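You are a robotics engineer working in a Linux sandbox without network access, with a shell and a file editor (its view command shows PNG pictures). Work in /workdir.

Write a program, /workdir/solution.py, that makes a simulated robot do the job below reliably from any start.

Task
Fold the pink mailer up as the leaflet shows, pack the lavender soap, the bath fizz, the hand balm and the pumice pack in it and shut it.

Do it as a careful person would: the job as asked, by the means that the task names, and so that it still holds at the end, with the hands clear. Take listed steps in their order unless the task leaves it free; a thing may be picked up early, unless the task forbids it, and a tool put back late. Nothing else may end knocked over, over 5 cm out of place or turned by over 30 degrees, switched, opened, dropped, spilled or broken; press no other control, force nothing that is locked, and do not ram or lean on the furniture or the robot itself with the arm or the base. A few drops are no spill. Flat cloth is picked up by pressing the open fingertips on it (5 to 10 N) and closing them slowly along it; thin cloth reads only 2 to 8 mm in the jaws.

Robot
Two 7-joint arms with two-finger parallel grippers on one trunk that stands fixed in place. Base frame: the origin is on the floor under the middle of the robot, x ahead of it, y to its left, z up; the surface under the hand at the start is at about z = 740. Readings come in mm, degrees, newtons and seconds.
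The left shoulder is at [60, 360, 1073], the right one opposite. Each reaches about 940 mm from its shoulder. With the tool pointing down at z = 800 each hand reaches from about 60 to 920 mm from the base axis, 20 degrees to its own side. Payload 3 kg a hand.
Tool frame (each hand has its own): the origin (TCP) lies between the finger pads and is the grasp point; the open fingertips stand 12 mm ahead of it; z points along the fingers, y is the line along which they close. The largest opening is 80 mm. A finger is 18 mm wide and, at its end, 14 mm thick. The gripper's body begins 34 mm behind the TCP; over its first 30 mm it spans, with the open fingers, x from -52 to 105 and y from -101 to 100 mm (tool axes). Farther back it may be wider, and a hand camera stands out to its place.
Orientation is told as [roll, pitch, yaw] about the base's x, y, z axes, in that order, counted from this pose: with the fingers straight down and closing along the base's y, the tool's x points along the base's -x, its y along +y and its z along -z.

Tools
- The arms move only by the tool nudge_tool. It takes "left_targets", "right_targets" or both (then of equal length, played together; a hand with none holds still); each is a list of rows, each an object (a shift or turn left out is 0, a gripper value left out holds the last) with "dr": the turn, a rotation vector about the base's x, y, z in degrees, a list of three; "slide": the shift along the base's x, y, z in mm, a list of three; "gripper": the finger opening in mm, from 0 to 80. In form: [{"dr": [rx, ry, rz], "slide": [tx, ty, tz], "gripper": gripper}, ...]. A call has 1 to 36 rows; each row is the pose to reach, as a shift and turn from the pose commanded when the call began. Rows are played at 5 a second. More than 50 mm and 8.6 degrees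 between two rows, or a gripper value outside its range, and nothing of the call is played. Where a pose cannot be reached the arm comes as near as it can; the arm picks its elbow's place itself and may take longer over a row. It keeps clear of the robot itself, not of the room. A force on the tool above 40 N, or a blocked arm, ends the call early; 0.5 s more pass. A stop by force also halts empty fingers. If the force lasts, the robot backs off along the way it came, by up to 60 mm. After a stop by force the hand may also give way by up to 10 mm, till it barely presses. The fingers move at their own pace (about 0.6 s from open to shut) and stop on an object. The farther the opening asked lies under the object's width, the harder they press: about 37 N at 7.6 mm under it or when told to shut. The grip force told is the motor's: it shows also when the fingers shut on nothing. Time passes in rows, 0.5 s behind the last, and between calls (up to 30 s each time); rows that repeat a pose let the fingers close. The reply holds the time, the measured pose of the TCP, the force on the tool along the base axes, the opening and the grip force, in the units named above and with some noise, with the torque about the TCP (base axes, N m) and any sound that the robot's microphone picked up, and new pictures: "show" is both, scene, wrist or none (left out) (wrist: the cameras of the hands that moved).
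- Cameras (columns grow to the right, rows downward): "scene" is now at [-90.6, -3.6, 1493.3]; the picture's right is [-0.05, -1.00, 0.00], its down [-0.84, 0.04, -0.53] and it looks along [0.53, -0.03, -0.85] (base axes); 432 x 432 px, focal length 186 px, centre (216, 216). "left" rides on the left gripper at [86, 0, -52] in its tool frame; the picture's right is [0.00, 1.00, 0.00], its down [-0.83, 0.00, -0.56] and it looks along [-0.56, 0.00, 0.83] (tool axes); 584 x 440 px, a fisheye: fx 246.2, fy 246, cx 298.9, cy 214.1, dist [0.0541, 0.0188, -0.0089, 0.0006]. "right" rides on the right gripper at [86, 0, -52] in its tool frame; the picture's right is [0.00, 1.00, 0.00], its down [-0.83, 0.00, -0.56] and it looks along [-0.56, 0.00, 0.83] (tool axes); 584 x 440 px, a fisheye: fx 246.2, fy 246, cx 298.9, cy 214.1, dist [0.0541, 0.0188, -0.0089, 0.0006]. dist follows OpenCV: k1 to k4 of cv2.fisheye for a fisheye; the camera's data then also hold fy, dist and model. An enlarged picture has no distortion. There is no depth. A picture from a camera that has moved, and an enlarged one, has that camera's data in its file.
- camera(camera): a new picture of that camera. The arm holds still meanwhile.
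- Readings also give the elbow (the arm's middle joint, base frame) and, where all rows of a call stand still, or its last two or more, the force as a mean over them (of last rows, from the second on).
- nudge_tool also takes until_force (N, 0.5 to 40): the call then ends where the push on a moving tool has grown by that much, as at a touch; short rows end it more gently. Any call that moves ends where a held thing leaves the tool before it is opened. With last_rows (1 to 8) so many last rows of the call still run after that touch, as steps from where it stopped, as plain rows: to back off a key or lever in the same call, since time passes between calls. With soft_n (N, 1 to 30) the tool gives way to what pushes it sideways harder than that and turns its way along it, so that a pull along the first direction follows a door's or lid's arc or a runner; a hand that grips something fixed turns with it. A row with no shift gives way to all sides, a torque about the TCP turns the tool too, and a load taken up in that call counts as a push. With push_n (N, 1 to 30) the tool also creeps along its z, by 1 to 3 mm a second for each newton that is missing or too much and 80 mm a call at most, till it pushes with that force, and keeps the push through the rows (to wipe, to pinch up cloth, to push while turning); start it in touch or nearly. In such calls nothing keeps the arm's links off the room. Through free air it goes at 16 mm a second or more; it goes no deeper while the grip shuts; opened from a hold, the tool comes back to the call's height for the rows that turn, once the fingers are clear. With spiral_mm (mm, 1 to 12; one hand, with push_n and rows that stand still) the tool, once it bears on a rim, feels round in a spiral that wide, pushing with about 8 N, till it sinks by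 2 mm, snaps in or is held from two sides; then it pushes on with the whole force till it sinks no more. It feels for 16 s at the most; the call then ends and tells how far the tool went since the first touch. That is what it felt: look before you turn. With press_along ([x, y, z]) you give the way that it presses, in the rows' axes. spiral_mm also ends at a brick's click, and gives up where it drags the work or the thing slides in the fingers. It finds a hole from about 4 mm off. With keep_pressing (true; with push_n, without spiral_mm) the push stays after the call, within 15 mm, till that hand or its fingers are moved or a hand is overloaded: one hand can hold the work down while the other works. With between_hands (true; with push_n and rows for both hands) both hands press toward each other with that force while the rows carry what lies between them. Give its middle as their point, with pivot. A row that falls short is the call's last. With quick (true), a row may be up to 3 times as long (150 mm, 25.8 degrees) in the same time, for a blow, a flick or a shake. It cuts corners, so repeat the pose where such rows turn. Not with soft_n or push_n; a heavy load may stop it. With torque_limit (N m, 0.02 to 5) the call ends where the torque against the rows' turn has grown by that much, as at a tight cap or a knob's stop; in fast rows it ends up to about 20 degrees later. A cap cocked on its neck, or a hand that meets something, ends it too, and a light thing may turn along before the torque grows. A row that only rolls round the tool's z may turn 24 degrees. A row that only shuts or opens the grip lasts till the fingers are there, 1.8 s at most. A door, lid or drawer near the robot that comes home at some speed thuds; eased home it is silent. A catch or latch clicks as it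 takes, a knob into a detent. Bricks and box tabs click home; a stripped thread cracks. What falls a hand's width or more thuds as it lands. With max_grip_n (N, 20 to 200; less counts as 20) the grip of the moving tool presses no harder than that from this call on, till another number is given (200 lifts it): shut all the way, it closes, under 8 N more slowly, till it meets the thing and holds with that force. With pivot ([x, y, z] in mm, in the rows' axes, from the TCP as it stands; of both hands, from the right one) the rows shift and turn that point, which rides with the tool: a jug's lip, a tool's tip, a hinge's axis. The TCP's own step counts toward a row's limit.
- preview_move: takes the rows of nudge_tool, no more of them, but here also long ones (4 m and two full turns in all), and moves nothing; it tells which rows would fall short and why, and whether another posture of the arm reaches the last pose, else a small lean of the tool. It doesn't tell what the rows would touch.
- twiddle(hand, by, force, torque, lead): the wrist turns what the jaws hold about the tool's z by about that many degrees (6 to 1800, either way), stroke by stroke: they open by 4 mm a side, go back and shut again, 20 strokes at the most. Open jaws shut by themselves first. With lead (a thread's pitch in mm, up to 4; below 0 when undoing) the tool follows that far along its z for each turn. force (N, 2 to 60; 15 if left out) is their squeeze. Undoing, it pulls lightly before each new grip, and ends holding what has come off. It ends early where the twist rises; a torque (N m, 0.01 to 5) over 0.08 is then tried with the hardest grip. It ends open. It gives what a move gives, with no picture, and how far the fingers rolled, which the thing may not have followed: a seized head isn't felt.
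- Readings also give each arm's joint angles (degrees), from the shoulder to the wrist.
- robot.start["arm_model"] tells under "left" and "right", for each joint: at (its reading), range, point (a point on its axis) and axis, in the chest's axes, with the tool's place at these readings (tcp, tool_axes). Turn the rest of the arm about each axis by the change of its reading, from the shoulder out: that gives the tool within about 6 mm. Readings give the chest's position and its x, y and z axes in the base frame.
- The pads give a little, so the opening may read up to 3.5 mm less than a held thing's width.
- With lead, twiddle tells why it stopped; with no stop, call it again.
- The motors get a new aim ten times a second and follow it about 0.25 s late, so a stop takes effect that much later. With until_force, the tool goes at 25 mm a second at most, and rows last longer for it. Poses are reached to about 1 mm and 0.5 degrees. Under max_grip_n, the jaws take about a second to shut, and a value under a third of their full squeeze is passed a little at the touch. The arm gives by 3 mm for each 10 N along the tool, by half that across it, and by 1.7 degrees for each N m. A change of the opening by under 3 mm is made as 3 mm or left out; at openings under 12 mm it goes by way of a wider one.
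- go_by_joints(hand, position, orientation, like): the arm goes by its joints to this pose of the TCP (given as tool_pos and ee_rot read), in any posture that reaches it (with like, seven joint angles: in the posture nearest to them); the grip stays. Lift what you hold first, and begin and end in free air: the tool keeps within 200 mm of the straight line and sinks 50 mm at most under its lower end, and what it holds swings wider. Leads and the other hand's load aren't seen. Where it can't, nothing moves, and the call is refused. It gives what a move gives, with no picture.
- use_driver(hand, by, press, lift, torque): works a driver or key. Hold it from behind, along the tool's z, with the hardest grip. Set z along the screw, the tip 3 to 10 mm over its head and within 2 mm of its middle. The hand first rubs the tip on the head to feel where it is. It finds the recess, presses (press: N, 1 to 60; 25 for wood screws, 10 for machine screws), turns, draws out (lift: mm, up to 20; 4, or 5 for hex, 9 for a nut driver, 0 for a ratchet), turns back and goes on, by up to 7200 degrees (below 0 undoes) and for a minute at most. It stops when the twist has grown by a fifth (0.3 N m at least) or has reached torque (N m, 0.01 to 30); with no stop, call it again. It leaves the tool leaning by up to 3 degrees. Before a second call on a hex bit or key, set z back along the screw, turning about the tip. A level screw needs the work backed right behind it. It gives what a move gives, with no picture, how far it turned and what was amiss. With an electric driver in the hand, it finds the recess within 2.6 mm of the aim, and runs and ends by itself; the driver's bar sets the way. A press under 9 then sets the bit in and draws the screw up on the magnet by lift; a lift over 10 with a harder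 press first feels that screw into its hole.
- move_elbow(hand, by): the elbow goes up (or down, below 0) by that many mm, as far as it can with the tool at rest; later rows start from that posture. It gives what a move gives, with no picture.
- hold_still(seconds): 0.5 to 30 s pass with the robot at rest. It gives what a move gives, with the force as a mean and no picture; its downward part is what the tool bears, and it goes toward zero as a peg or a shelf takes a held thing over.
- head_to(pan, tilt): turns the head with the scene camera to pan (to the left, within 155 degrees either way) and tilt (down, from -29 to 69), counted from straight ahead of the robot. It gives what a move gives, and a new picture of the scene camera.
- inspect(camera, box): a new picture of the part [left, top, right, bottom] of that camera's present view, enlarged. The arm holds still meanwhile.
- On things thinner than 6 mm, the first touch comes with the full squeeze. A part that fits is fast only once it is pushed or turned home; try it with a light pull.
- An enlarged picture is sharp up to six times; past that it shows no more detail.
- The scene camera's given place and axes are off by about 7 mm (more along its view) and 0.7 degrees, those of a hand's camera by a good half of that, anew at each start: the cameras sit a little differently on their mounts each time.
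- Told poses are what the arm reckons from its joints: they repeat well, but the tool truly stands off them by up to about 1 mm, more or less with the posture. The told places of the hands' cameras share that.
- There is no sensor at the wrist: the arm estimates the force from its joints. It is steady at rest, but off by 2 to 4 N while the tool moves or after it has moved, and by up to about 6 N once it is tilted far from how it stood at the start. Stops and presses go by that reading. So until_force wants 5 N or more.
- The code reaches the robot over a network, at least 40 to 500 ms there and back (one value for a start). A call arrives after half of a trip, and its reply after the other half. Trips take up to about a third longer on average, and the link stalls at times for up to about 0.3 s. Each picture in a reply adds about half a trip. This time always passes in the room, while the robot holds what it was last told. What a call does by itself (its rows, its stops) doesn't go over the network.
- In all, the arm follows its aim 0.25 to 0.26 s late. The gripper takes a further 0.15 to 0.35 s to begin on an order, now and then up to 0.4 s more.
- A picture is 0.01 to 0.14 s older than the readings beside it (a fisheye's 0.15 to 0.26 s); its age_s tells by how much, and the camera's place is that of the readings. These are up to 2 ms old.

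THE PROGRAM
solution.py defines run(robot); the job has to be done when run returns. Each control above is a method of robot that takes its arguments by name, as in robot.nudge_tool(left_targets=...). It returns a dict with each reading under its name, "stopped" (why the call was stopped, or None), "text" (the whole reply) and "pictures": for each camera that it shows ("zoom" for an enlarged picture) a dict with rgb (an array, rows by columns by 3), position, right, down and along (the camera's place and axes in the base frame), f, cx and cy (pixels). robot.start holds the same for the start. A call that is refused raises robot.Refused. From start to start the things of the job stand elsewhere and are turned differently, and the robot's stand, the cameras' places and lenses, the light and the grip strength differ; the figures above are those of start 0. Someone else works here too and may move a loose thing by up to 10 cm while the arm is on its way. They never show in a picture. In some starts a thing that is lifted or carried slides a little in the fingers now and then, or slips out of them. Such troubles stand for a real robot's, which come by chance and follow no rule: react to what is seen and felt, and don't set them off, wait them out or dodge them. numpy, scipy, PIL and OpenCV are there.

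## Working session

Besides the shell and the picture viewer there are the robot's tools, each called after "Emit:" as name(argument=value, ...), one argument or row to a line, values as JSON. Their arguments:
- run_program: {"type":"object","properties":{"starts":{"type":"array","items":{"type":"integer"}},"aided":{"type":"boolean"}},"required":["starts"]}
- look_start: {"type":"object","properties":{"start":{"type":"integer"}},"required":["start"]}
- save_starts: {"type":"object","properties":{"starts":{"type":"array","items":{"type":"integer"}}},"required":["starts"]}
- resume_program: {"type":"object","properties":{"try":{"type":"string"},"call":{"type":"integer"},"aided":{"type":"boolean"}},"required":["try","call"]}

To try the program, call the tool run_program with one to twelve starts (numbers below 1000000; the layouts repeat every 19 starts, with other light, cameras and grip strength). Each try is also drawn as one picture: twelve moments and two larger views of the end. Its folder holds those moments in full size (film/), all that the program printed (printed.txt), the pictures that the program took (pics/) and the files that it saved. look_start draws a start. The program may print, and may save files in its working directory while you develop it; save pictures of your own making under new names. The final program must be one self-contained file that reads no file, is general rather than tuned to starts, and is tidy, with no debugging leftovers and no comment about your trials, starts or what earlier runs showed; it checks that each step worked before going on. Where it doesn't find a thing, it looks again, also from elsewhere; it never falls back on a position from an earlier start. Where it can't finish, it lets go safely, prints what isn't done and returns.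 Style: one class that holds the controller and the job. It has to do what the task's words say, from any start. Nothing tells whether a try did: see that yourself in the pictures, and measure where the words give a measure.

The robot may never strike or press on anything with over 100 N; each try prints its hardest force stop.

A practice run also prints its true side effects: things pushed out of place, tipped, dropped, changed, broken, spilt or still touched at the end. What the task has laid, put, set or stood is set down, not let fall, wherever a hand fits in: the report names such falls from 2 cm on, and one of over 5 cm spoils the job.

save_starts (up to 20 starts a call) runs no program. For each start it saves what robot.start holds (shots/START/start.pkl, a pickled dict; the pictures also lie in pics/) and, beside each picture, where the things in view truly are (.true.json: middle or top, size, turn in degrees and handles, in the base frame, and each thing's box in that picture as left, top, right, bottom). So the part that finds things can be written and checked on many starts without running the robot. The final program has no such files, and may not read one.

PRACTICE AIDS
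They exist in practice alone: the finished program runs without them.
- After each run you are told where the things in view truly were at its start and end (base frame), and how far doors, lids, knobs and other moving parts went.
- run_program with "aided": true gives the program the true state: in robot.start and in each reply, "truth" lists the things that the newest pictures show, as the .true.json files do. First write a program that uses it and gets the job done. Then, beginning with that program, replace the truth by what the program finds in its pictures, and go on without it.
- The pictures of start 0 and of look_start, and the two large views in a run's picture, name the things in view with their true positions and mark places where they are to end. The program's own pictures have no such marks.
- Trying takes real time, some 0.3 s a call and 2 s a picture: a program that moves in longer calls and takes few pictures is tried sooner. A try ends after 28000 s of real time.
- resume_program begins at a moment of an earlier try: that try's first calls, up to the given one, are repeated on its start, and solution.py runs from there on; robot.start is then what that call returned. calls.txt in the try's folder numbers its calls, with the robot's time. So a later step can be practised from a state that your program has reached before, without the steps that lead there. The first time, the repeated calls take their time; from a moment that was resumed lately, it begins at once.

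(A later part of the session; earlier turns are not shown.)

Emit:
run_program(
  starts=[0,1,2,3,5,6,7,8,9,13,14,16],
  aided=true,
)

```text
start 0: the program ran to its end; ended at 527 s after 301 calls; force stops 1, the hardest at 51 N; side effects: none; picture: runs/069_start0/film.png
truly, at the start (base frame, mm): pink mailer middle [569.0, 51.0, 741.0], turned 107.0 degrees; lavender soap middle [646.0, 360.0, 749.0], turned -19.0 degrees; pink mailer inside top [565.0, 50.0, 743.0], turned 107.0 degrees; bath fizz middle [756.0, 259.0, 749.0], turned -115.0 degrees; hand balm middle [773.0, -296.0, 749.0], turned -80.0 degrees; pumice pack middle [549.0, -321.0, 749.0], turned 126.0 degrees; pink mailer left inner wall middle [626.0, -132.0, 741.0], turned to -0.0 degrees (shut 90.0, open 0.0); pink mailer right inner wall middle [511.0, 233.0, 741.0], turned to 0.0 degrees (shut 90.0, open 0.0); pink mailer right wall top middle [521.0, 203.0, 741.0], turned to -0.0 degrees (shut 90.0, open 0.0); pink mailer right outer wall middle [530.0, 173.0, 741.0], turned to -0.0 degrees (shut 90.0, open 0.0); pink mailer left wall top middle [616.0, -102.0, 741.0], turned to -0.0 degrees (shut 90.0, open 0.0); pink mailer left back ear middle [528.0, -85.0, 741.0], turned to 0.0 degrees (shut 90.0, open 0.0); pink mailer right back ear middle [458.0, 139.0, 741.0], turned to 0.0 degrees (shut 90.0, open 0.0); pink mailer left outer wall middle [607.0, -71.0, 741.0], turned to -0.0 degrees (shut 90.0, open 0.0); pink mailer left lid wing middle [449.0, -100.0, 741.0], turned to 0.0 degrees (shut 90.0, open 0.0); pink mailer right front ear middle [609.0, 187.0, 741.0], turned to -0.0 degrees (shut 90.0, open 0.0)
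truly, at the end (base frame, mm): pink mailer middle [496.0, 0.0, 741.0], turned -91.0 degrees; pink mailer right wall top middle [494.0, -95.0, 799.0], turned to 90.5 degrees (shut 90.0, open 0.0); pink mailer left wall top middle [498.0, 95.0, 800.0], turned to 89.9 degrees (shut 90.0, open 0.0); pink mailer right outer wall middle [494.0, -99.0, 771.0], turned to 89.5 degrees (shut 90.0, open 0.0); pink mailer left outer wall middle [499.0, 98.0, 771.0], turned to 89.5 degrees (shut 90.0, open 0.0); pink mailer right inner wall middle [494.0, -92.0, 771.0], turned to 88.8 degrees (shut 90.0, open 0.0); pink mailer left inner wall middle [498.0, 91.0, 771.0], turned to 89.3 degrees (shut 90.0, open 0.0); pink mailer left lid wing middle [499.0, 84.0, 776.0], turned to 97.8 degrees (shut 90.0, open 0.0); pink mailer right lid wing middle [496.0, -82.0, 777.0], turned to 103.3 degrees (shut 90.0, open 0.0); pink mailer lid middle [497.0, 0.0, 797.0], turned to 91.5 degrees (shut 90.0, open 0.0); pink mailer front wall middle [445.0, 1.0, 770.0], turned to 89.3 degrees (shut 90.0, open 0.0); pink mailer tuck flap middle [448.0, 1.0, 769.0], turned to 88.0 degrees (shut 90.0, open 0.0); pink mailer back wall middle [547.0, -1.0, 771.0], turned to 91.2 degrees (shut 90.0, open 0.0)
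truly, parts that move: pink mailer left inner wall turns from 90 (shut) to 0 (open) degrees: -0 at the start, -0 to 106.7 on the way, 89.3 at the end; pink mailer right inner wall turns from 90 (shut) to 0 (open) degrees: 0 at the start, 0 to 108.7 on the way, 88.8 at the end; pink mailer right wall top turns from 90 (shut) to 0 (open) degrees: -0 at the start, -0 to 99.2 on the way, 90.5 at the end; pink mailer right outer wall turns from 90 (shut) to 0 (open) degrees: -0 at the start, -0 to 90.4 on the way, 89.5 at the end; pink mailer left wall top turns from 90 (shut) to 0 (open) degrees: -0 at the start, -0 to 97.5 on the way, 89.9 at the end; pink mailer left back ear turns from 90 (shut) to 0 (open) degrees: 0 at the start, -13.4 to 148.5 on the way, 89.5 at the end; pink mailer right back ear turns from 90 (shut) to 0 (open) degrees: 0 at the start, -13.4 to 146.7 on the way, 89.5 at the end; pink mailer left outer wall turns from 90 (shut) to 0 (open) degrees: -0 at the start, -0 to 90.9 on the way, 89.5 at the end
# f22 fold_flaps:1145 ok=0 seen 0.55 n624 cpu1.2 at[496 -3 269] err[-1.4 -1.9 -0.1] fr=88/?(1.0) ba=90/?(0.0) li=-2/?(0.6) tu=40/?(0.2) wi+=65/104(0.4) wi-=65/98(0.2) HELPED
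The mailer is folded, packed and shut.
t=526

start 1: the program ran to its end; ended at 504 s after 295 calls; force stops 0; side effects: none; picture: runs/069_start1/film.png
truly, at the start (base frame, mm): pink mailer middle [458.0, -13.0, 741.0], turned -99.0 degrees; lavender soap middle [377.0, 383.0, 749.0], turned 70.0 degrees; pink mailer inside top [462.0, -14.0, 743.0], turned -99.0 degrees; bath fizz middle [613.0, 408.0, 749.0], turned -116.0 degrees; hand balm middle [554.0, -239.0, 749.0], turned 6.0 degrees; pumice pack middle [454.0, -289.0, 749.0], turned 140.0 degrees; pink mailer left inner wall middle [488.0, 175.0, 741.0], turned to -0.0 degrees (shut 90.0, open 0.0); pink mailer left wall top middle [483.0, 144.0, 741.0], turned to -0.0 degrees (shut 90.0, open 0.0); pink mailer left outer wall middle [478.0, 112.0, 741.0], turned to -0.0 degrees (shut 90.0, open 0.0); pink mailer right back ear middle [518.0, -142.0, 741.0], turned to 0.0 degrees (shut 90.0, open 0.0); pink mailer right lid wing middle [599.0, -145.0, 741.0], turned to 0.0 degrees (shut 90.0, open 0.0); pink mailer left back ear middle [555.0, 90.0, 741.0], turned to 0.0 degrees (shut 90.0, open 0.0); pink mailer left front ear middle [399.0, 115.0, 741.0], turned to -0.0 degrees (shut 90.0, open 0.0); pink mailer back wall middle [538.0, -26.0, 741.0], turned to -0.0 degrees (shut 90.0, open 0.0); mailer leaflet middle [810.0, -122.0, 873.0], turned -110.0 degrees; pink mailer lid middle [616.0, -39.0, 741.0], turned to -0.0 degrees (shut 90.0, open 0.0)
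truly, at the end (base frame, mm): pink mailer middle [477.0, 7.0, 741.0], turned -92.0 degrees; pink mailer left wall top middle [480.0, 102.0, 800.0], turned to 90.0 degrees (shut 90.0, open 0.0); pink mailer right wall top middle [475.0, -89.0, 800.0], turned to 90.4 degrees (shut 90.0, open 0.0); pink mailer left outer wall middle [480.0, 105.0, 771.0], turned to 89.5 degrees (shut 90.0, open 0.0); pink mailer left inner wall middle [480.0, 98.0, 771.0], turned to 89.2 degrees (shut 90.0, open 0.0); pink mailer left lid wing middle [481.0, 91.0, 776.0], turned to 97.7 degrees (shut 90.0, open 0.0); pink mailer right outer wall middle [475.0, -92.0, 771.0], turned to 89.5 degrees (shut 90.0, open 0.0); pink mailer right front ear middle [445.0, -88.0, 769.0], turned to 89.4 degrees (shut 90.0, open 0.0); pink mailer right inner wall middle [475.0, -85.0, 771.0], turned to 88.9 degrees (shut 90.0, open 0.0); pink mailer right lid wing middle [476.0, -76.0, 777.0], turned to 103.3 degrees (shut 90.0, open 0.0); pink mailer lid middle [478.0, 7.0, 797.0], turned to 91.5 degrees (shut 90.0, open 0.0); pink mailer front wall middle [426.0, 8.0, 770.0], turned to 89.2 degrees (shut 90.0, open 0.0); pink mailer tuck flap middle [429.0, 8.0, 769.0], turned to 88.1 degrees (shut 90.0, open 0.0); pink mailer back wall middle [528.0, 5.0, 771.0], turned to 91.2 degrees (shut 90.0, open 0.0)
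truly, parts that move: pink mailer left inner wall turns from 90 (shut) to 0 (open) degrees: -0 at the start, -0 to 110.6 on the way, 89.2 at the end; pink mailer left wall top turns from 90 (shut) to 0 (open) degrees: -0 at the start, -0 to 92.1 on the way, 90 at the end; pink mailer left outer wall turns from 90 (shut) to 0 (open) degrees: -0 at the start, -0 to 90.4 on the way, 89.5 at the end; pink mailer right back ear turns from 90 (shut) to 0 (open) degrees: 0 at the start, -8.2 to 145.5 on the way, 89.4 at the end; pink mailer right lid wing turns from 90 (shut) to 0 (open) degrees: 0 at the start, -1.5 to 172 on the way, 103.3 at the end; pink mailer left back ear turns from 90 (shut) to 0 (open) degrees: 0 at the start, -8.2 to 116.3 on the way, 89.4 at the end; pink mailer left front ear turns from 90 (shut) to 0 (open) degrees: -0 at the start, -12.4 to 164.6 on the way, 89.4 at the end; pink mailer back wall turns from 90 (shut) to 0 (open) degrees: -0 at the start, -0 to 140.1 on the way, 91.2 at the end
# f22 fold_flaps:1145 ok=1 seen 0.59 n625 cpu0.9 at[481 6 -92] err[2.7 0.8 -0.1] fr=89/?(1.0) ba=90/?(0.0) li=-0/?(0.7) tu=74/55(0.4) wi+=108/104(0.2) wi-=97/98(0.3) HELPED
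The mailer is folded, packed and shut.
t=504

start 2: the program ran to its end; ended at 393 s after 235 calls; force stops 5, the hardest at 47 N; side effects: none; picture: runs/069_start2/film.png
truly, at the start (base frame, mm): pink mailer middle [485.0, 48.0, 741.0], turned 122.0 degrees; lavender soap middle [521.0, 231.0, 749.0], turned 129.0 degrees; pink mailer inside top [482.0, 46.0, 743.0], turned 122.0 degrees; bath fizz middle [457.0, 378.0, 749.0], turned 69.0 degrees; hand balm middle [441.0, -362.0, 749.0], turned -98.0 degrees; pumice pack middle [623.0, -234.0, 749.0], turned -143.0 degrees; pink mailer right front ear middle [490.0, 189.0, 741.0], turned to -0.0 degrees (shut 90.0, open 0.0); pink mailer right inner wall middle [384.0, 210.0, 741.0], turned to 0.0 degrees (shut 90.0, open 0.0); pink mailer left inner wall middle [587.0, -114.0, 741.0], turned to -0.0 degrees (shut 90.0, open 0.0); pink mailer right wall top middle [400.0, 183.0, 741.0], turned to -0.0 degrees (shut 90.0, open 0.0); pink mailer left wall top middle [570.0, -87.0, 741.0], turned to -0.0 degrees (shut 90.0, open 0.0); pink mailer left back ear middle [481.0, -93.0, 741.0], turned to 0.0 degrees (shut 90.0, open 0.0); pink mailer right outer wall middle [418.0, 156.0, 741.0], turned to -0.0 degrees (shut 90.0, open 0.0); pink mailer left outer wall middle [553.0, -60.0, 741.0], turned to -0.0 degrees (shut 90.0, open 0.0); pink mailer left lid wing middle [408.0, -128.0, 741.0], turned to 0.0 degrees (shut 90.0, open 0.0); pink mailer left front ear middle [615.0, -9.0, 741.0], turned to -0.0 degrees (shut 90.0, open 0.0)
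truly, at the end (base frame, mm): pink mailer middle [448.0, 329.0, 756.0], turned 179.0 degrees; lavender soap middle [613.0, 470.0, 749.0], turned -180.0 degrees; pink mailer inside top [448.0, 325.0, 756.0], turned 179.0 degrees; bath fizz middle [519.0, 470.0, 749.0], turned 0.0 degrees; hand balm middle [613.0, -469.0, 749.0], turned -180.0 degrees; pumice pack middle [518.0, -470.0, 749.0], turned 180.0 degrees; pink mailer front wall middle [449.0, 381.0, 798.0], turned to 68.6 degrees (shut 90.0, open 0.0); pink mailer right front ear middle [332.0, 384.0, 797.0], turned to -0.6 degrees (shut 90.0, open 0.0); pink mailer left front ear middle [567.0, 380.0, 797.0], turned to -0.6 degrees (shut 90.0, open 0.0); pink mailer right outer wall middle [321.0, 331.0, 756.0], turned to 0.6 degrees (shut 90.0, open 0.0); pink mailer back wall middle [447.0, 250.0, 742.0], turned to 15.4 degrees (shut 90.0, open 0.0); pink mailer right wall top middle [289.0, 332.0, 756.0], turned to -0.1 degrees (shut 90.0, open 0.0); pink mailer left outer wall middle [576.0, 327.0, 756.0], turned to 0.5 degrees (shut 90.0, open 0.0); pink mailer right back ear middle [330.0, 254.0, 742.0], turned to 0.6 degrees (shut 90.0, open 0.0); pink mailer lid middle [446.0, 172.0, 750.0], turned to 10.5 degrees (shut 90.0, open 0.0); pink mailer right inner wall middle [257.0, 332.0, 756.0], turned to -0.1 degrees (shut 90.0, open 0.0)
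truly, parts that move: pink mailer right front ear turns from 90 (shut) to 0 (open) degrees: -0 at the start, -14.1 to -0 on the way, -0.6 at the end; pink mailer right inner wall turns from 90 (shut) to 0 (open) degrees: 0 at the start, -0.1 to 0 on the way, -0.1 at the end; pink mailer left inner wall turns from 90 (shut) to 0 (open) degrees: -0 at the start, -0 to 0.1 on the way, 0.1 at the end; pink mailer right wall top turns from 90 (shut) to 0 (open) degrees: -0 at the start, -0.1 to -0 on the way, -0.1 at the end; pink mailer left wall top turns from 90 (shut) to 0 (open) degrees: -0 at the start, -0 to 0.1 on the way, 0.1 at the end; pink mailer left back ear turns from 90 (shut) to 0 (open) degrees: 0 at the start, -0.8 to 0.7 on the way, 0.6 at the end; pink mailer right outer wall turns from 90 (shut) to 0 (open) degrees: -0 at the start, -0 to 3.2 on the way, 0.6 at the end; pink mailer left outer wall turns from 90 (shut) to 0 (open) degrees: -0 at the start, -0 to 3 on the way, 0.5 at the end
Could not put the gifts aside: stopped in row 5 (left hand): the held thing left the tool; the commanded pose is now the measured one
Could not raise the front and back walls: stopped in row 2 (right hand): the force on the tool passed its limit at 47 N (the readings are from after the stop); the commanded pose is now the measured one
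# f09 insist:1203 ok=1 seen 0.59 n474 cpu0.6 at[458 110 -182] err[0.4 0.3 0.1] fr=85/85(0.7) ba=49/?(0.0) li=-4/40(0.0) HELPED
Could not raise the front and back walls: the back wall is in the way
Could not raise the front and back walls: the mailer is not to be seen
Could not raise the front and back walls: the mailer is not to be seen
Not done: raise the front and back walls; turn the mailer round; fold in the first front ear; fold in the first back ear; fold up the first side; fold in the second front ear; fold in the second back ear; fold up the second side; pack the lavender soap; pack the bath fizz; pack the hand balm; pack the pumice pack; crease the wings and the tuck; shut the lid
t=393

start 3: the program ran to its end; ended at 274 s after 155 calls; force stops 6, the hardest at 55 N; side effects: none; picture: runs/069_start3/film.png
truly, at the start (base frame, mm): pink mailer middle [475.0, -19.0, 741.0], turned -60.0 degrees; lavender soap middle [646.0, 329.0, 749.0], turned 72.0 degrees; pink mailer inside top [479.0, -17.0, 743.0], turned -60.0 degrees; bath fizz middle [508.0, 276.0, 749.0], turned 3.0 degrees; hand balm middle [452.0, -504.0, 749.0], turned 120.0 degrees; pumice pack middle [798.0, -175.0, 749.0], turned -60.0 degrees; pink mailer right wall top middle [555.0, -157.0, 741.0], turned to -0.0 degrees (shut 90.0, open 0.0); pink mailer right inner wall middle [570.0, -185.0, 741.0], turned to -0.0 degrees (shut 90.0, open 0.0); pink mailer right front ear middle [465.0, -160.0, 741.0], turned to -0.0 degrees (shut 90.0, open 0.0); pink mailer right outer wall middle [539.0, -129.0, 741.0], turned to -0.0 degrees (shut 90.0, open 0.0); pink mailer right back ear middle [602.0, -81.0, 741.0], turned to 0.0 degrees (shut 90.0, open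 0.0); pink mailer front wall middle [406.0, -58.0, 741.0], turned to 0.0 degrees (shut 90.0, open 0.0); pink mailer back wall middle [546.0, 21.0, 741.0], turned to -0.0 degrees (shut 90.0, open 0.0); pink mailer right lid wing middle [668.0, -33.0, 741.0], turned to 0.0 degrees (shut 90.0, open 0.0); pink mailer left lid wing middle [561.0, 154.0, 741.0], turned to 0.0 degrees (shut 90.0, open 0.0); pink mailer left back ear middle [486.0, 123.0, 741.0], turned to 0.0 degrees (shut 90.0, open 0.0)
truly, at the end (base frame, mm): pink mailer middle [496.0, -121.0, 741.0], turned 2.0 degrees; lavender soap middle [518.0, 470.0, 749.0], turned 180.0 degrees; pink mailer inside top [496.0, -117.0, 743.0], turned 2.0 degrees; bath fizz middle [612.0, 470.0, 749.0], turned 0.0 degrees; hand balm middle [452.0, -504.0, 749.0], turned 120.0 degrees; pumice pack middle [614.0, -470.0, 749.0], turned 0.0 degrees; pink mailer left front ear middle [381.0, -182.0, 769.0], turned to -14.3 degrees (shut 90.0, open 0.0); pink mailer front wall middle [498.0, -173.0, 770.0], turned to 88.9 degrees (shut 90.0, open 0.0); pink mailer right front ear middle [614.0, -175.0, 769.0], turned to -14.3 degrees (shut 90.0, open 0.0); pink mailer tuck flap middle [492.0, 8.0, 881.0], turned to -10.8 degrees (shut 90.0, open 0.0); pink mailer left outer wall middle [369.0, -125.0, 742.0], turned to 0.2 degrees (shut 90.0, open 0.0); pink mailer left wall top middle [336.0, -126.0, 742.0], turned to -0.0 degrees (shut 90.0, open 0.0); pink mailer left inner wall middle [305.0, -127.0, 742.0], turned to -0.0 degrees (shut 90.0, open 0.0); pink mailer left lid wing middle [385.0, -10.0, 808.0], turned to 0.1 degrees (shut 90.0, open 0.0); pink mailer lid middle [493.0, -7.0, 808.0], turned to 65.6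 degrees (shut 90.0, open 0.0); pink mailer left back ear middle [377.0, -47.0, 749.0], turned to 0.1 degrees (shut 90.0, open 0.0)
truly, parts that move: pink mailer right wall top turns from 90 (shut) to 0 (open) degrees: -0 at the start, -0 to -0 on the way, 0 at the end; pink mailer right inner wall turns from 90 (shut) to 0 (open) degrees: -0 at the start, -0 to -0 on the way, 0 at the end; pink mailer right front ear turns from 90 (shut) to 0 (open) degrees: -0 at the start, -26.9 to -0 on the way, -14.3 at the end; pink mailer right outer wall turns from 90 (shut) to 0 (open) degrees: -0 at the start, -0 to 3 on the way, 0.1 at the end; pink mailer right back ear turns from 90 (shut) to 0 (open) degrees: 0 at the start, 0 to 0 on the way, 0 at the end; pink mailer front wall turns from 90 (shut) to 0 (open) degrees: 0 at the start, 0 to 149.8 on the way, 88.9 at the end; pink mailer back wall turns from 90 (shut) to 0 (open) degrees: -0 at the start, -0 to 55.9 on the way, 16.5 at the end; pink mailer right lid wing turns from 90 (shut) to 0 (open) degrees: 0 at the start, 0 to 0 on the way, 0 at the end
Could not raise the front and back walls: stopped in row 4 (left hand): the force on the tool passed its limit at 40 N (the readings are from after the stop); the commanded pose is now the measured one
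# f07 insist:1203 ok=0 seen 0.21 n590 cpu0.5 at[478 -61 -2] err[-1.8 -12.4 0.9] fr=45/30(0.3) ba=20/?(0.0) HELPED
# f08 prise_front:885 ok=0 seen 0.17 n550 cpu0.2 at[480 -49 -3] err[-0.1 0.9 0.0] fr=30/30(0.4) ba=20/18(0.0) HELPED
Could not raise the front and back walls: stopped in row 2 (left hand): the force on the tool passed its limit at 44 N (the readings are from after the stop); the commanded pose is now the measured one
# f10 insist:1203 ok=0 seen 0.46 n503 cpu0.6 at[488 -120 0] err[-8.2 1.2 -1.7] fr=45/89(0.7) ba=50/?(0.0) li=-5/66(0.0) HELPED
Could not raise the front and back walls: the back wall is in the way
# f11 insist:1203 ok=0 seen 0.30 n496 cpu0.2 at[496 -121 2] err[0.0 0.0 0.0] fr=89/89(0.4) ba=50/?(0.0) li=66/66(0.1) HELPED
Could not raise the front and back walls: the back wall is in the way
Not done: raise the front and back walls; turn the mailer round; fold in the first front ear; fold in the first back ear; fold up the first side; fold in the second front ear; fold in the second back ear; fold up the second side; pack the lavender soap; pack the bath fizz; pack the hand balm; pack the pumice pack; crease the wings and the tuck; shut the lid
t=274

start 5: the program ran to its end; ended at 379 s after 217 calls; force stops 3, the hardest at 59 N; side effects: none; picture: runs/069_start5/film.png
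truly, at the start (base frame, mm): pink mailer middle [631.0, 36.0, 741.0], turned 66.0 degrees; lavender soap middle [552.0, 272.0, 749.0], turned -159.0 degrees; pink mailer inside top [627.0, 38.0, 743.0], turned 66.0 degrees; bath fizz middle [444.0, 354.0, 749.0], turned -60.0 degrees; hand balm middle [511.0, -295.0, 749.0], turned 135.0 degrees; pumice pack middle [424.0, -102.0, 749.0], turned 116.0 degrees; pink mailer left inner wall middle [552.0, -138.0, 741.0], turned to -0.0 degrees (shut 90.0, open 0.0); pink mailer right lid wing middle [530.0, 201.0, 741.0], turned to 0.0 degrees (shut 90.0, open 0.0); pink mailer left wall top middle [565.0, -109.0, 741.0], turned to -0.0 degrees (shut 90.0, open 0.0); pink mailer left outer wall middle [579.0, -80.0, 741.0], turned to -0.0 degrees (shut 90.0, open 0.0); pink mailer left back ear middle [511.0, -38.0, 741.0], turned to 0.0 degrees (shut 90.0, open 0.0); pink mailer tuck flap middle [417.0, 133.0, 741.0], turned to -0.0 degrees (shut 90.0, open 0.0); pink mailer right back ear middle [607.0, 176.0, 741.0], turned to 0.0 degrees (shut 90.0, open 0.0); pink mailer lid middle [486.0, 102.0, 741.0], turned to -0.0 degrees (shut 90.0, open 0.0); pink mailer left front ear middle [655.0, -103.0, 741.0], turned to -0.0 degrees (shut 90.0, open 0.0); pink mailer left lid wing middle [441.0, 3.0, 741.0], turned to 0.0 degrees (shut 90.0, open 0.0)
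truly, at the end (base frame, mm): pink mailer middle [477.0, 51.0, 749.0], turned 3.0 degrees; lavender soap middle [518.0, 470.0, 749.0], turned 180.0 degrees; pink mailer inside top [477.0, 55.0, 750.0], turned 3.0 degrees; bath fizz middle [614.0, 470.0, 749.0], turned 0.0 degrees; hand balm middle [612.0, -470.0, 749.0], turned 180.0 degrees; pumice pack middle [494.0, -424.0, 749.0], turned 173.0 degrees; pink mailer tuck flap middle [465.0, 285.0, 742.0], turned to 0.2 degrees (shut 90.0, open 0.0); pink mailer lid middle [469.0, 210.0, 742.0], turned to -0.2 degrees (shut 90.0, open 0.0); pink mailer left lid wing middle [361.0, 204.0, 742.0], turned to 0.1 degrees (shut 90.0, open 0.0); pink mailer right lid wing middle [577.0, 216.0, 742.0], turned to 0.0 degrees (shut 90.0, open 0.0); pink mailer back wall middle [473.0, 131.0, 742.0], turned to 8.5 degrees (shut 90.0, open 0.0); pink mailer left back ear middle [356.0, 123.0, 742.0], turned to 0.1 degrees (shut 90.0, open 0.0); pink mailer right back ear middle [590.0, 136.0, 742.0], turned to 0.0 degrees (shut 90.0, open 0.0); pink mailer left front ear middle [363.0, -12.0, 784.0], turned to -1.1 degrees (shut 90.0, open 0.0); pink mailer left outer wall middle [350.0, 45.0, 749.0], turned to 0.0 degrees (shut 90.0, open 0.0); pink mailer front wall middle [480.0, -6.0, 785.0], turned to 69.8 degrees (shut 90.0, open 0.0)
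truly, parts that move: pink mailer left inner wall turns from 90 (shut) to 0 (open) degrees: -0 at the start, -0 to -0 on the way, 0 at the end; pink mailer right lid wing turns from 90 (shut) to 0 (open) degrees: 0 at the start, 0 to 0.1 on the way, 0 at the end; pink mailer left wall top turns from 90 (shut) to 0 (open) degrees: -0 at the start, -0 to -0 on the way, -0 at the end; pink mailer left outer wall turns from 90 (shut) to 0 (open) degrees: -0 at the start, -0 to 3 on the way, 0 at the end; pink mailer left back ear turns from 90 (shut) to 0 (open) degrees: 0 at the start, 0 to 0.1 on the way, 0.1 at the end; pink mailer tuck flap turns from 90 (shut) to 0 (open) degrees: -0 at the start, -0 to 0.2 on the way, 0.2 at the end; pink mailer right back ear turns from 90 (shut) to 0 (open) degrees: 0 at the start, 0 to 0 on the way, 0 at the end; pink mailer lid turns from 90 (shut) to 0 (open) degrees: -0 at the start, -2.2 to 0.4 on the way, -0.2 at the end
Could not put the gifts aside: stopped in row 12 (right hand): the held thing left the tool; the commanded pose is now the measured one
Could not raise the front and back walls: stopped in row 11 (left hand): the arm was blocked (hand on something outside); the commanded pose is now the measured one
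# f08 insist:1203 ok=0 seen 0.10 n601 cpu0.5 at[476 -72 3] err[-0.3 -41.6 -0.0] fr=45/63(0.0) ba=20/19(0.0) HELPED
# f09 prise_front:885 ok=0 seen 0.09 n579 cpu0.2 at[476 -30 3] err[0.0 0.0 0.0] fr=63/63(0.1) ba=19/19(0.0) HELPED
Could not raise the front and back walls: stopped in row 3 (right hand): the force on the tool passed its limit at 46 N (the readings are from after the stop); the commanded pose is now the measured one
# f10 insist:1203 ok=0 seen 0.25 n580 cpu0.5 at[476 -24 3] err[1.3 -33.0 1.2] fr=45/63(0.0) ba=20/18(0.0) HELPED
# f11 prise_front:885 ok=0 seen 0.08 n633 cpu0.2 at[475 9 2] err[-0.1 0.0 -0.0] fr=63/63(0.1) ba=18/18(0.0) HELPED
Could not raise the front and back walls: the front wall did not come up
Could not raise the front and back walls: the front wall did not come up
Not done: raise the front and back walls; turn the mailer round; fold in the first front ear; fold in the first back ear; fold up the first side; fold in the second front ear; fold in the second back ear; fold up the second side; pack the lavender soap; pack the bath fizz; pack the hand balm; pack the pumice pack; crease the wings and the tuck; shut the lid
t=379

start 6: the program ran to its end; ended at 544 s after 302 calls; force stops 0; side effects: none; picture: runs/069_start6/film.png
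truly, at the start (base frame, mm): pink mailer middle [506.0, 132.0, 741.0], turned 100.0 degrees; lavender soap middle [559.0, 363.0, 749.0], turned -62.0 degrees; pink mailer inside top [502.0, 131.0, 743.0], turned 100.0 degrees; bath fizz middle [647.0, 332.0, 749.0], turned -91.0 degrees; hand balm middle [467.0, -217.0, 749.0], turned -176.0 degrees; pumice pack middle [583.0, -283.0, 749.0], turned 5.0 degrees; pink mailer right wall top middle [479.0, 289.0, 741.0], turned to -0.0 degrees (shut 90.0, open 0.0); pink mailer right inner wall middle [473.0, 320.0, 741.0], turned to -0.0 degrees (shut 90.0, open 0.0); pink mailer right outer wall middle [484.0, 257.0, 741.0], turned to -0.0 degrees (shut 90.0, open 0.0); pink mailer right front ear middle [564.0, 261.0, 741.0], turned to -0.0 degrees (shut 90.0, open 0.0); pink mailer right back ear middle [408.0, 234.0, 741.0], turned to 0.0 degrees (shut 90.0, open 0.0); pink mailer front wall middle [585.0, 146.0, 741.0], turned to 0.0 degrees (shut 90.0, open 0.0); pink mailer left inner wall middle [539.0, -57.0, 741.0], turned to -0.0 degrees (shut 90.0, open 0.0); pink mailer back wall middle [427.0, 118.0, 741.0], turned to -0.0 degrees (shut 90.0, open 0.0); pink mailer right lid wing middle [330.0, 211.0, 741.0], turned to 0.0 degrees (shut 90.0, open 0.0); pink mailer left wall top middle [534.0, -26.0, 741.0], turned to -0.0 degrees (shut 90.0, open 0.0)
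truly, at the end (base frame, mm): pink mailer middle [479.0, 6.0, 741.0], turned -91.0 degrees; pink mailer left wall top middle [480.0, 101.0, 800.0], turned to 90.1 degrees (shut 90.0, open 0.0); pink mailer right wall top middle [478.0, -89.0, 799.0], turned to 90.6 degrees (shut 90.0, open 0.0); pink mailer left outer wall middle [480.0, 105.0, 771.0], turned to 89.5 degrees (shut 90.0, open 0.0); pink mailer left inner wall middle [480.0, 97.0, 771.0], turned to 89.1 degrees (shut 90.0, open 0.0); pink mailer left lid wing middle [481.0, 90.0, 776.0], turned to 98.4 degrees (shut 90.0, open 0.0); pink mailer right outer wall middle [478.0, -92.0, 771.0], turned to 89.5 degrees (shut 90.0, open 0.0); pink mailer right inner wall middle [478.0, -85.0, 771.0], turned to 88.7 degrees (shut 90.0, open 0.0); pink mailer right lid wing middle [479.0, -76.0, 777.0], turned to 103.3 degrees (shut 90.0, open 0.0); pink mailer lid middle [479.0, 6.0, 797.0], turned to 91.5 degrees (shut 90.0, open 0.0); pink mailer front wall middle [427.0, 7.0, 770.0], turned to 89.3 degrees (shut 90.0, open 0.0); pink mailer tuck flap middle [430.0, 7.0, 769.0], turned to 88.0 degrees (shut 90.0, open 0.0); pink mailer back wall middle [530.0, 6.0, 771.0], turned to 91.2 degrees (shut 90.0, open 0.0)
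truly, parts that move: pink mailer right wall top turns from 90 (shut) to 0 (open) degrees: -0 at the start, -0 to 99.2 on the way, 90.6 at the end; pink mailer right inner wall turns from 90 (shut) to 0 (open) degrees: -0 at the start, -0 to 110.1 on the way, 88.7 at the end; pink mailer right outer wall turns from 90 (shut) to 0 (open) degrees: -0 at the start, -0 to 90.4 on the way, 89.5 at the end; pink mailer right front ear turns from 90 (shut) to 0 (open) degrees: -0 at the start, -13.1 to 162.6 on the way, 89.4 at the end; pink mailer right back ear turns from 90 (shut) to 0 (open) degrees: 0 at the start, -6.2 to 145 on the way, 89.4 at the end; pink mailer front wall turns from 90 (shut) to 0 (open) degrees: 0 at the start, 0 to 142.6 on the way, 89.3 at the end; pink mailer left inner wall turns from 90 (shut) to 0 (open) degrees: -0 at the start, -0 to 109.6 on the way, 89.1 at the end; pink mailer back wall turns from 90 (shut) to 0 (open) degrees: -0 at the start, -0 to 138.8 on the way, 91.2 at the end
The mailer is folded, packed and shut.
t=543

start 7: the program ran to its end; ended at 739 s after 373 calls; force stops 0; side effects: none; picture: runs/069_start7/film.png
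truly, at the start (base frame, mm): pink mailer middle [641.0, 56.0, 741.0], turned 116.0 degrees; lavender soap middle [417.0, 389.0, 749.0], turned 127.0 degrees; pink mailer inside top [637.0, 54.0, 743.0], turned 116.0 degrees; bath fizz middle [515.0, 353.0, 749.0], turned -28.0 degrees; hand balm middle [515.0, -260.0, 749.0], turned 18.0 degrees; pumice pack middle [787.0, -199.0, 749.0], turned -26.0 degrees; pink mailer left lid wing middle [544.0, -111.0, 741.0], turned to 0.0 degrees (shut 90.0, open 0.0); pink mailer left back ear middle [621.0, -84.0, 741.0], turned to 0.0 degrees (shut 90.0, open 0.0); pink mailer tuck flap middle [430.0, -47.0, 741.0], turned to -0.0 degrees (shut 90.0, open 0.0); pink mailer lid middle [497.0, -14.0, 741.0], turned to -0.0 degrees (shut 90.0, open 0.0); pink mailer back wall middle [568.0, 21.0, 741.0], turned to -0.0 degrees (shut 90.0, open 0.0); pink mailer left wall top middle [710.0, -88.0, 741.0], turned to -0.0 degrees (shut 90.0, open 0.0); pink mailer left outer wall middle [696.0, -59.0, 741.0], turned to -0.0 degrees (shut 90.0, open 0.0); pink mailer left inner wall middle [724.0, -116.0, 741.0], turned to -0.0 degrees (shut 90.0, open 0.0); pink mailer right lid wing middle [450.0, 83.0, 741.0], turned to 0.0 degrees (shut 90.0, open 0.0); pink mailer right inner wall middle [557.0, 228.0, 741.0], turned to -0.0 degrees (shut 90.0, open 0.0)
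truly, at the end (base frame, mm): pink mailer middle [499.0, 5.0, 741.0], turned -90.0 degrees; lavender soap middle [490.0, 32.0, 752.0], turned -171.0 degrees; pink mailer inside top [503.0, 5.0, 743.0], turned -90.0 degrees; bath fizz middle [498.0, -37.0, 752.0], turned -5.0 degrees; hand balm middle [490.0, 31.0, 770.0], turned 12.0 degrees; pumice pack middle [498.0, -36.0, 770.0], turned -7.0 degrees; pink mailer left lid wing middle [525.0, 87.0, 847.0], turned to 103.4 degrees (shut 90.0, open 0.0); pink mailer right lid wing middle [525.0, -77.0, 847.0], turned to 103.6 degrees (shut 90.0, open 0.0); pink mailer left wall top middle [499.0, 100.0, 800.0], turned to 89.7 degrees (shut 90.0, open 0.0); pink mailer right wall top middle [499.0, -91.0, 800.0], turned to 89.3 degrees (shut 90.0, open 0.0); pink mailer left outer wall middle [499.0, 103.0, 771.0], turned to 89.5 degrees (shut 90.0, open 0.0); pink mailer left inner wall middle [499.0, 96.0, 771.0], turned to 89.6 degrees (shut 90.0, open 0.0); pink mailer tuck flap middle [534.0, 5.0, 923.0], turned to 6.5 degrees (shut 90.0, open 0.0); pink mailer right outer wall middle [499.0, -94.0, 771.0], turned to 89.5 degrees (shut 90.0, open 0.0); pink mailer right inner wall middle [499.0, -87.0, 771.0], turned to 90.0 degrees (shut 90.0, open 0.0); pink mailer lid middle [545.0, 5.0, 849.0], turned to 7.0 degrees (shut 90.0, open 0.0)
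truly, parts that move: pink mailer left lid wing turns from 90 (shut) to 0 (open) degrees: 0 at the start, -2.9 to 172 on the way, 103.4 at the end; pink mailer left back ear turns from 90 (shut) to 0 (open) degrees: 0 at the start, -7 to 150.7 on the way, 89.4 at the end; pink mailer tuck flap turns from 90 (shut) to 0 (open) degrees: -0 at the start, -0 to 9.7 on the way, 6.5 at the end; pink mailer lid turns from 90 (shut) to 0 (open) degrees: -0 at the start, -25.3 to 26.3 on the way, 7 at the end; pink mailer back wall turns from 90 (shut) to 0 (open) degrees: -0 at the start, -0 to 139.5 on the way, 89.6 at the end; pink mailer left wall top turns from 90 (shut) to 0 (open) degrees: -0 at the start, -0 to 97.8 on the way, 89.7 at the end; pink mailer left outer wall turns from 90 (shut) to 0 (open) degrees: -0 at the start, -0 to 90.5 on the way, 89.5 at the end; pink mailer left inner wall turns from 90 (shut) to 0 (open) degrees: -0 at the start, -0 to 109.1 on the way, 89.6 at the end
Could not crease the wings and the tuck: the flaps have sprung back
Could not crease the wings and the tuck: the flaps have sprung back
Could not crease the wings and the tuck: the flaps have sprung back
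Could not crease the wings and the tuck: the flaps have sprung back
Not done: crease the wings and the tuck; shut the lid
t=738

start 8: the program ran to its end; ended at 433 s after 268 calls; force stops 9, the hardest at 58 N; side effects: none; picture: runs/069_start8/film.png
truly, at the start (base frame, mm): pink mailer middle [509.0, 28.0, 741.0], turned -34.0 degrees; lavender soap middle [390.0, 298.0, 749.0], turned -178.0 degrees; pink mailer inside top [512.0, 32.0, 743.0], turned -34.0 degrees; bath fizz middle [521.0, 315.0, 749.0], turned -41.0 degrees; hand balm middle [631.0, -325.0, 749.0], turned 176.0 degrees; pumice pack middle [399.0, -323.0, 749.0], turned 9.0 degrees; pink mailer tuck flap middle [640.0, 223.0, 741.0], turned to -0.0 degrees (shut 90.0, open 0.0); pink mailer lid middle [598.0, 161.0, 741.0], turned to -0.0 degrees (shut 90.0, open 0.0); pink mailer left lid wing middle [508.0, 221.0, 741.0], turned to 0.0 degrees (shut 90.0, open 0.0); pink mailer right front ear middle [563.0, -103.0, 741.0], turned to -0.0 degrees (shut 90.0, open 0.0); pink mailer right lid wing middle [688.0, 101.0, 741.0], turned to 0.0 degrees (shut 90.0, open 0.0); pink mailer back wall middle [554.0, 95.0, 741.0], turned to -0.0 degrees (shut 90.0, open 0.0); pink mailer right inner wall middle [668.0, -78.0, 741.0], turned to -0.0 degrees (shut 90.0, open 0.0); pink mailer left back ear middle [456.0, 159.0, 741.0], turned to 0.0 degrees (shut 90.0, open 0.0); pink mailer right wall top middle [642.0, -61.0, 741.0], turned to -0.0 degrees (shut 90.0, open 0.0); pink mailer right outer wall middle [615.0, -43.0, 741.0], turned to -0.0 degrees (shut 90.0, open 0.0)
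truly, at the end (base frame, mm): pink mailer middle [475.0, 14.0, 741.0], turned -81.0 degrees; lavender soap middle [517.0, 469.0, 749.0], turned 180.0 degrees; pink mailer inside top [479.0, 15.0, 743.0], turned -81.0 degrees; bath fizz middle [611.0, 470.0, 749.0], turned 0.0 degrees; hand balm middle [613.0, -471.0, 749.0], turned -180.0 degrees; pumice pack middle [517.0, -471.0, 749.0], turned 0.0 degrees; pink mailer left lid wing middle [527.0, 132.0, 848.0], turned to -0.1 degrees (shut 90.0, open 0.0); pink mailer left inner wall middle [444.0, 203.0, 744.0], turned to 1.3 degrees (shut 90.0, open 0.0); pink mailer right wall top middle [498.0, -125.0, 784.0], turned to 50.4 degrees (shut 90.0, open 0.0); pink mailer left wall top middle [449.0, 172.0, 742.0], turned to 1.2 degrees (shut 90.0, open 0.0); pink mailer right inner wall middle [494.0, -100.0, 799.0], turned to 62.3 degrees (shut 90.0, open 0.0); pink mailer left back ear middle [512.0, 139.0, 769.0], turned to -0.8 degrees (shut 90.0, open 0.0); pink mailer left front ear middle [402.0, 121.0, 769.0], turned to -0.9 degrees (shut 90.0, open 0.0); pink mailer right lid wing middle [562.0, -81.0, 848.0], turned to -1.2 degrees (shut 90.0, open 0.0); pink mailer tuck flap middle [557.0, 28.0, 922.0], turned to -1.4 degrees (shut 90.0, open 0.0); pink mailer left outer wall middle [454.0, 140.0, 742.0], turned to 0.5 degrees (shut 90.0, open 0.0)
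truly, parts that move: pink mailer tuck flap turns from 90 (shut) to 0 (open) degrees: -0 at the start, -1.5 to 1.7 on the way, -1.4 at the end; pink mailer lid turns from 90 (shut) to 0 (open) degrees: -0 at the start, -23.6 to 9.2 on the way, 0.3 at the end; pink mailer left lid wing turns from 90 (shut) to 0 (open) degrees: 0 at the start, -1 to 0.6 on the way, -0.1 at the end; pink mailer right front ear turns from 90 (shut) to 0 (open) degrees: -0 at the start, -13.4 to 161.6 on the way, 80.5 at the end; pink mailer right lid wing turns from 90 (shut) to 0 (open) degrees: 0 at the start, -5.3 to 10.5 on the way, -1.2 at the end; pink mailer back wall turns from 90 (shut) to 0 (open) degrees: -0 at the start, -0 to 139 on the way, 79.9 at the end; pink mailer right inner wall turns from 90 (shut) to 0 (open) degrees: -0 at the start, -0 to 111 on the way, 62.3 at the end; pink mailer left back ear turns from 90 (shut) to 0 (open) degrees: 0 at the start, -6.6 to 0 on the way, -0.8 at the end
# f13 check_side:1085 ok=0 seen 0.24 n637 cpu0.3 at[471 -2 -90] err[3.3 -2.6 -0.5] fr=88/?(0.1) ba=90/?(0.0) li=-2/?(0.1) HELPED
Could not fold up the first side: the side has sprung open
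Could not fold up the first side: stopped in row 4 (right hand): the force on the tool passed its limit at 52 N (the readings are from after the stop); the commanded pose is now the measured one
Could not fold up the first side: stopped in row 4 (right hand): the force on the tool passed its limit at 51 N (the readings are from after the stop); the commanded pose is now the measured one
Could not fold up the first side: stopped in row 4 (right hand): the force on the tool passed its limit at 51 N (the readings are from after the stop); the commanded pose is now the measured one
Not done: fold up the first side; fold in the second front ear; fold in the second back ear; fold up the second side; pack the lavender soap; pack the bath fizz; pack the hand balm; pack the pumice pack; crease the wings and the tuck; shut the lid
t=432

start 9: the program ran to its end; ended at 537 s after 303 calls; force stops 0; side effects: none; picture: runs/069_start9/film.png
truly, at the start (base frame, mm): pink mailer middle [453.0, 72.0, 741.0], turned -116.0 degrees; lavender soap middle [398.0, 348.0, 749.0], turned 56.0 degrees; pink mailer inside top [456.0, 71.0, 743.0], turned -116.0 degrees; bath fizz middle [505.0, 395.0, 749.0], turned 9.0 degrees; hand balm middle [417.0, -242.0, 749.0], turned -168.0 degrees; pumice pack middle [494.0, -249.0, 749.0], turned 83.0 degrees; pink mailer right lid wing middle [550.0, -94.0, 741.0], turned to 0.0 degrees (shut 90.0, open 0.0); pink mailer right back ear middle [473.0, -68.0, 741.0], turned to 0.0 degrees (shut 90.0, open 0.0); pink mailer left inner wall middle [535.0, 245.0, 741.0], turned to -0.0 degrees (shut 90.0, open 0.0); pink mailer lid middle [596.0, 4.0, 741.0], turned to -0.0 degrees (shut 90.0, open 0.0); pink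 mailer left wall top middle [521.0, 217.0, 741.0], turned to -0.0 degrees (shut 90.0, open 0.0); pink mailer tuck flap middle [664.0, -29.0, 741.0], turned to -0.0 degrees (shut 90.0, open 0.0); pink mailer left front ear middle [432.0, 212.0, 741.0], turned to -0.0 degrees (shut 90.0, open 0.0); pink mailer left outer wall middle [507.0, 187.0, 741.0], turned to -0.0 degrees (shut 90.0, open 0.0); pink mailer back wall middle [525.0, 38.0, 741.0], turned to -0.0 degrees (shut 90.0, open 0.0); pink mailer right outer wall middle [398.0, -43.0, 741.0], turned to -0.0 degrees (shut 90.0, open 0.0)
truly, at the end (base frame, mm): pink mailer middle [479.0, 5.0, 741.0], turned -90.0 degrees; pink mailer left wall top middle [480.0, 100.0, 800.0], turned to 90.2 degrees (shut 90.0, open 0.0); pink mailer right wall top middle [478.0, -91.0, 800.0], turned to 90.2 degrees (shut 90.0, open 0.0); pink mailer left outer wall middle [480.0, 103.0, 771.0], turned to 89.5 degrees (shut 90.0, open 0.0); pink mailer left inner wall middle [480.0, 96.0, 771.0], turned to 89.1 degrees (shut 90.0, open 0.0); pink mailer left lid wing middle [481.0, 89.0, 776.0], turned to 98.3 degrees (shut 90.0, open 0.0); pink mailer right outer wall middle [478.0, -94.0, 771.0], turned to 89.5 degrees (shut 90.0, open 0.0); pink mailer right front ear middle [449.0, -90.0, 769.0], turned to 89.4 degrees (shut 90.0, open 0.0); pink mailer right inner wall middle [478.0, -87.0, 771.0], turned to 89.1 degrees (shut 90.0, open 0.0); pink mailer right lid wing middle [479.0, -78.0, 777.0], turned to 103.3 degrees (shut 90.0, open 0.0); pink mailer lid middle [479.0, 5.0, 797.0], turned to 91.5 degrees (shut 90.0, open 0.0); pink mailer front wall middle [427.0, 5.0, 770.0], turned to 89.2 degrees (shut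 90.0, open 0.0); pink mailer tuck flap middle [430.0, 5.0, 769.0], turned to 88.1 degrees (shut 90.0, open 0.0); pink mailer back wall middle [530.0, 4.0, 771.0], turned to 91.2 degrees (shut 90.0, open 0.0)
truly, parts that move: pink mailer right lid wing turns from 90 (shut) to 0 (open) degrees: 0 at the start, 0 to 172 on the way, 103.3 at the end; pink mailer right back ear turns from 90 (shut) to 0 (open) degrees: 0 at the start, -5.8 to 148.2 on the way, 89.5 at the end; pink mailer left inner wall turns from 90 (shut) to 0 (open) degrees: -0 at the start, -0 to 107.6 on the way, 89.1 at the end; pink mailer lid turns from 90 (shut) to 0 (open) degrees: -0 at the start, -25 to 91.5 on the way, 91.5 at the end; pink mailer left wall top turns from 90 (shut) to 0 (open) degrees: -0 at the start, -0 to 96.9 on the way, 90.2 at the end; pink mailer tuck flap turns from 90 (shut) to 0 (open) degrees: -0 at the start, -0 to 114.8 on the way, 88.1 at the end; pink mailer left front ear turns from 90 (shut) to 0 (open) degrees: -0 at the start, -14.2 to 165.6 on the way, 89.4 at the end; pink mailer left outer wall turns from 90 (shut) to 0 (open) degrees: -0 at the start, -0 to 90.4 on the way, 89.5 at the end
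# f22 fold_flaps:1145 ok=1 seen 0.72 n405 cpu1.0 at[484 5 -92] err[1.6 0.5 0.1] fr=89/?(1.0) ba=90/?(0.0) li=-1/?(0.6) tu=30/56(0.0) wi+=106/104(0.6) wi-=100/98(0.6) HELPED
The mailer is folded, packed and shut.
t=536

start 13: the program ran to its end; ended at 182 s after 126 calls; force stops 1, the hardest at 40 N; side effects: none; picture: runs/069_start13/film.png
truly, at the start (base frame, mm): pink mailer middle [586.0, 15.0, 741.0], turned -122.0 degrees; lavender soap middle [518.0, 279.0, 749.0], turned -26.0 degrees; pink mailer inside top [589.0, 13.0, 743.0], turned -122.0 degrees; bath fizz middle [675.0, 409.0, 749.0], turned 59.0 degrees; hand balm middle [583.0, -277.0, 749.0], turned 21.0 degrees; pumice pack middle [576.0, -360.0, 749.0], turned 49.0 degrees; pink mailer right inner wall middle [483.0, -146.0, 741.0], turned to 0.0 degrees (shut 90.0, open 0.0); pink mailer right wall top middle [500.0, -120.0, 741.0], turned to -0.0 degrees (shut 90.0, open 0.0); pink mailer right outer wall middle [517.0, -92.0, 741.0], turned to -0.0 degrees (shut 90.0, open 0.0); pink mailer right back ear middle [590.0, -126.0, 741.0], turned to 0.0 degrees (shut 90.0, open 0.0); pink mailer right front ear middle [456.0, -41.0, 741.0], turned to -0.0 degrees (shut 90.0, open 0.0); pink mailer right lid wing middle [663.0, -162.0, 741.0], turned to 0.0 degrees (shut 90.0, open 0.0); pink mailer back wall middle [654.0, -28.0, 741.0], turned to -0.0 degrees (shut 90.0, open 0.0); pink mailer front wall middle [518.0, 58.0, 741.0], turned to 0.0 degrees (shut 90.0, open 0.0); pink mailer left front ear middle [582.0, 157.0, 741.0], turned to -0.0 degrees (shut 90.0, open 0.0); pink mailer lid middle [720.0, -70.0, 741.0], turned to -0.0 degrees (shut 90.0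, open 0.0)
truly, at the end (base frame, mm): pink mailer middle [579.0, 25.0, 759.0], turned -176.0 degrees; lavender soap middle [518.0, 471.0, 749.0], turned 0.0 degrees; pink mailer inside top [579.0, 20.0, 759.0], turned -176.0 degrees; bath fizz middle [675.0, 409.0, 749.0], turned 59.0 degrees; hand balm middle [618.0, -470.0, 749.0], turned 0.0 degrees; pumice pack middle [522.0, -470.0, 749.0], turned 0.0 degrees; pink mailer right front ear middle [458.0, 70.0, 802.0], turned to 0.0 degrees (shut 90.0, open 0.0); pink mailer right lid wing middle [480.0, -139.0, 742.0], turned to 0.1 degrees (shut 90.0, open 0.0); pink mailer tuck flap middle [593.0, -207.0, 742.0], turned to -0.0 degrees (shut 90.0, open 0.0); pink mailer front wall middle [575.0, 78.0, 804.0], turned to 62.1 degrees (shut 90.0, open 0.0); pink mailer lid middle [588.0, -132.0, 742.0], turned to -0.0 degrees (shut 90.0, open 0.0); pink mailer right back ear middle [466.0, -59.0, 742.0], turned to 0.0 degrees (shut 90.0, open 0.0); pink mailer right outer wall middle [451.0, 17.0, 759.0], turned to 0.0 degrees (shut 90.0, open 0.0); pink mailer right wall top middle [419.0, 15.0, 759.0], turned to -0.0 degrees (shut 90.0, open 0.0); pink mailer right inner wall middle [388.0, 13.0, 759.0], turned to -0.0 degrees (shut 90.0, open 0.0); pink mailer left front ear middle [692.0, 85.0, 802.0], turned to 0.0 degrees (shut 90.0, open 0.0)
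truly, parts that move: pink mailer right inner wall turns from 90 (shut) to 0 (open) degrees: 0 at the start, 0 to 0 on the way, -0 at the end; pink mailer right wall top turns from 90 (shut) to 0 (open) degrees: -0 at the start, -0 to -0 on the way, -0 at the end; pink mailer right outer wall turns from 90 (shut) to 0 (open) degrees: -0 at the start, -0 to 2.5 on the way, 0 at the end; pink mailer right back ear turns from 90 (shut) to 0 (open) degrees: 0 at the start, 0 to 0 on the way, 0 at the end; pink mailer right front ear turns from 90 (shut) to 0 (open) degrees: -0 at the start, -0 to -0 on the way, 0 at the end; pink mailer right lid wing turns from 90 (shut) to 0 (open) degrees: 0 at the start, 0 to 0.1 on the way, 0.1 at the end; pink mailer back wall turns from 90 (shut) to 0 (open) degrees: -0 at the start, -0 to 56.6 on the way, 18.8 at the end; pink mailer front wall turns from 90 (shut) to 0 (open) degrees: 0 at the start, 0 to 97.8 on the way, 62.1 at the end
Could not raise the front and back walls: the front wall did not come up
# f07 insist:1203 ok=0 seen 0.08 n554 cpu0.5 at[574 60 -179] err[-5.0 35.6 -2.0] fr=45/62(0.0) ba=20/19(0.0) HELPED
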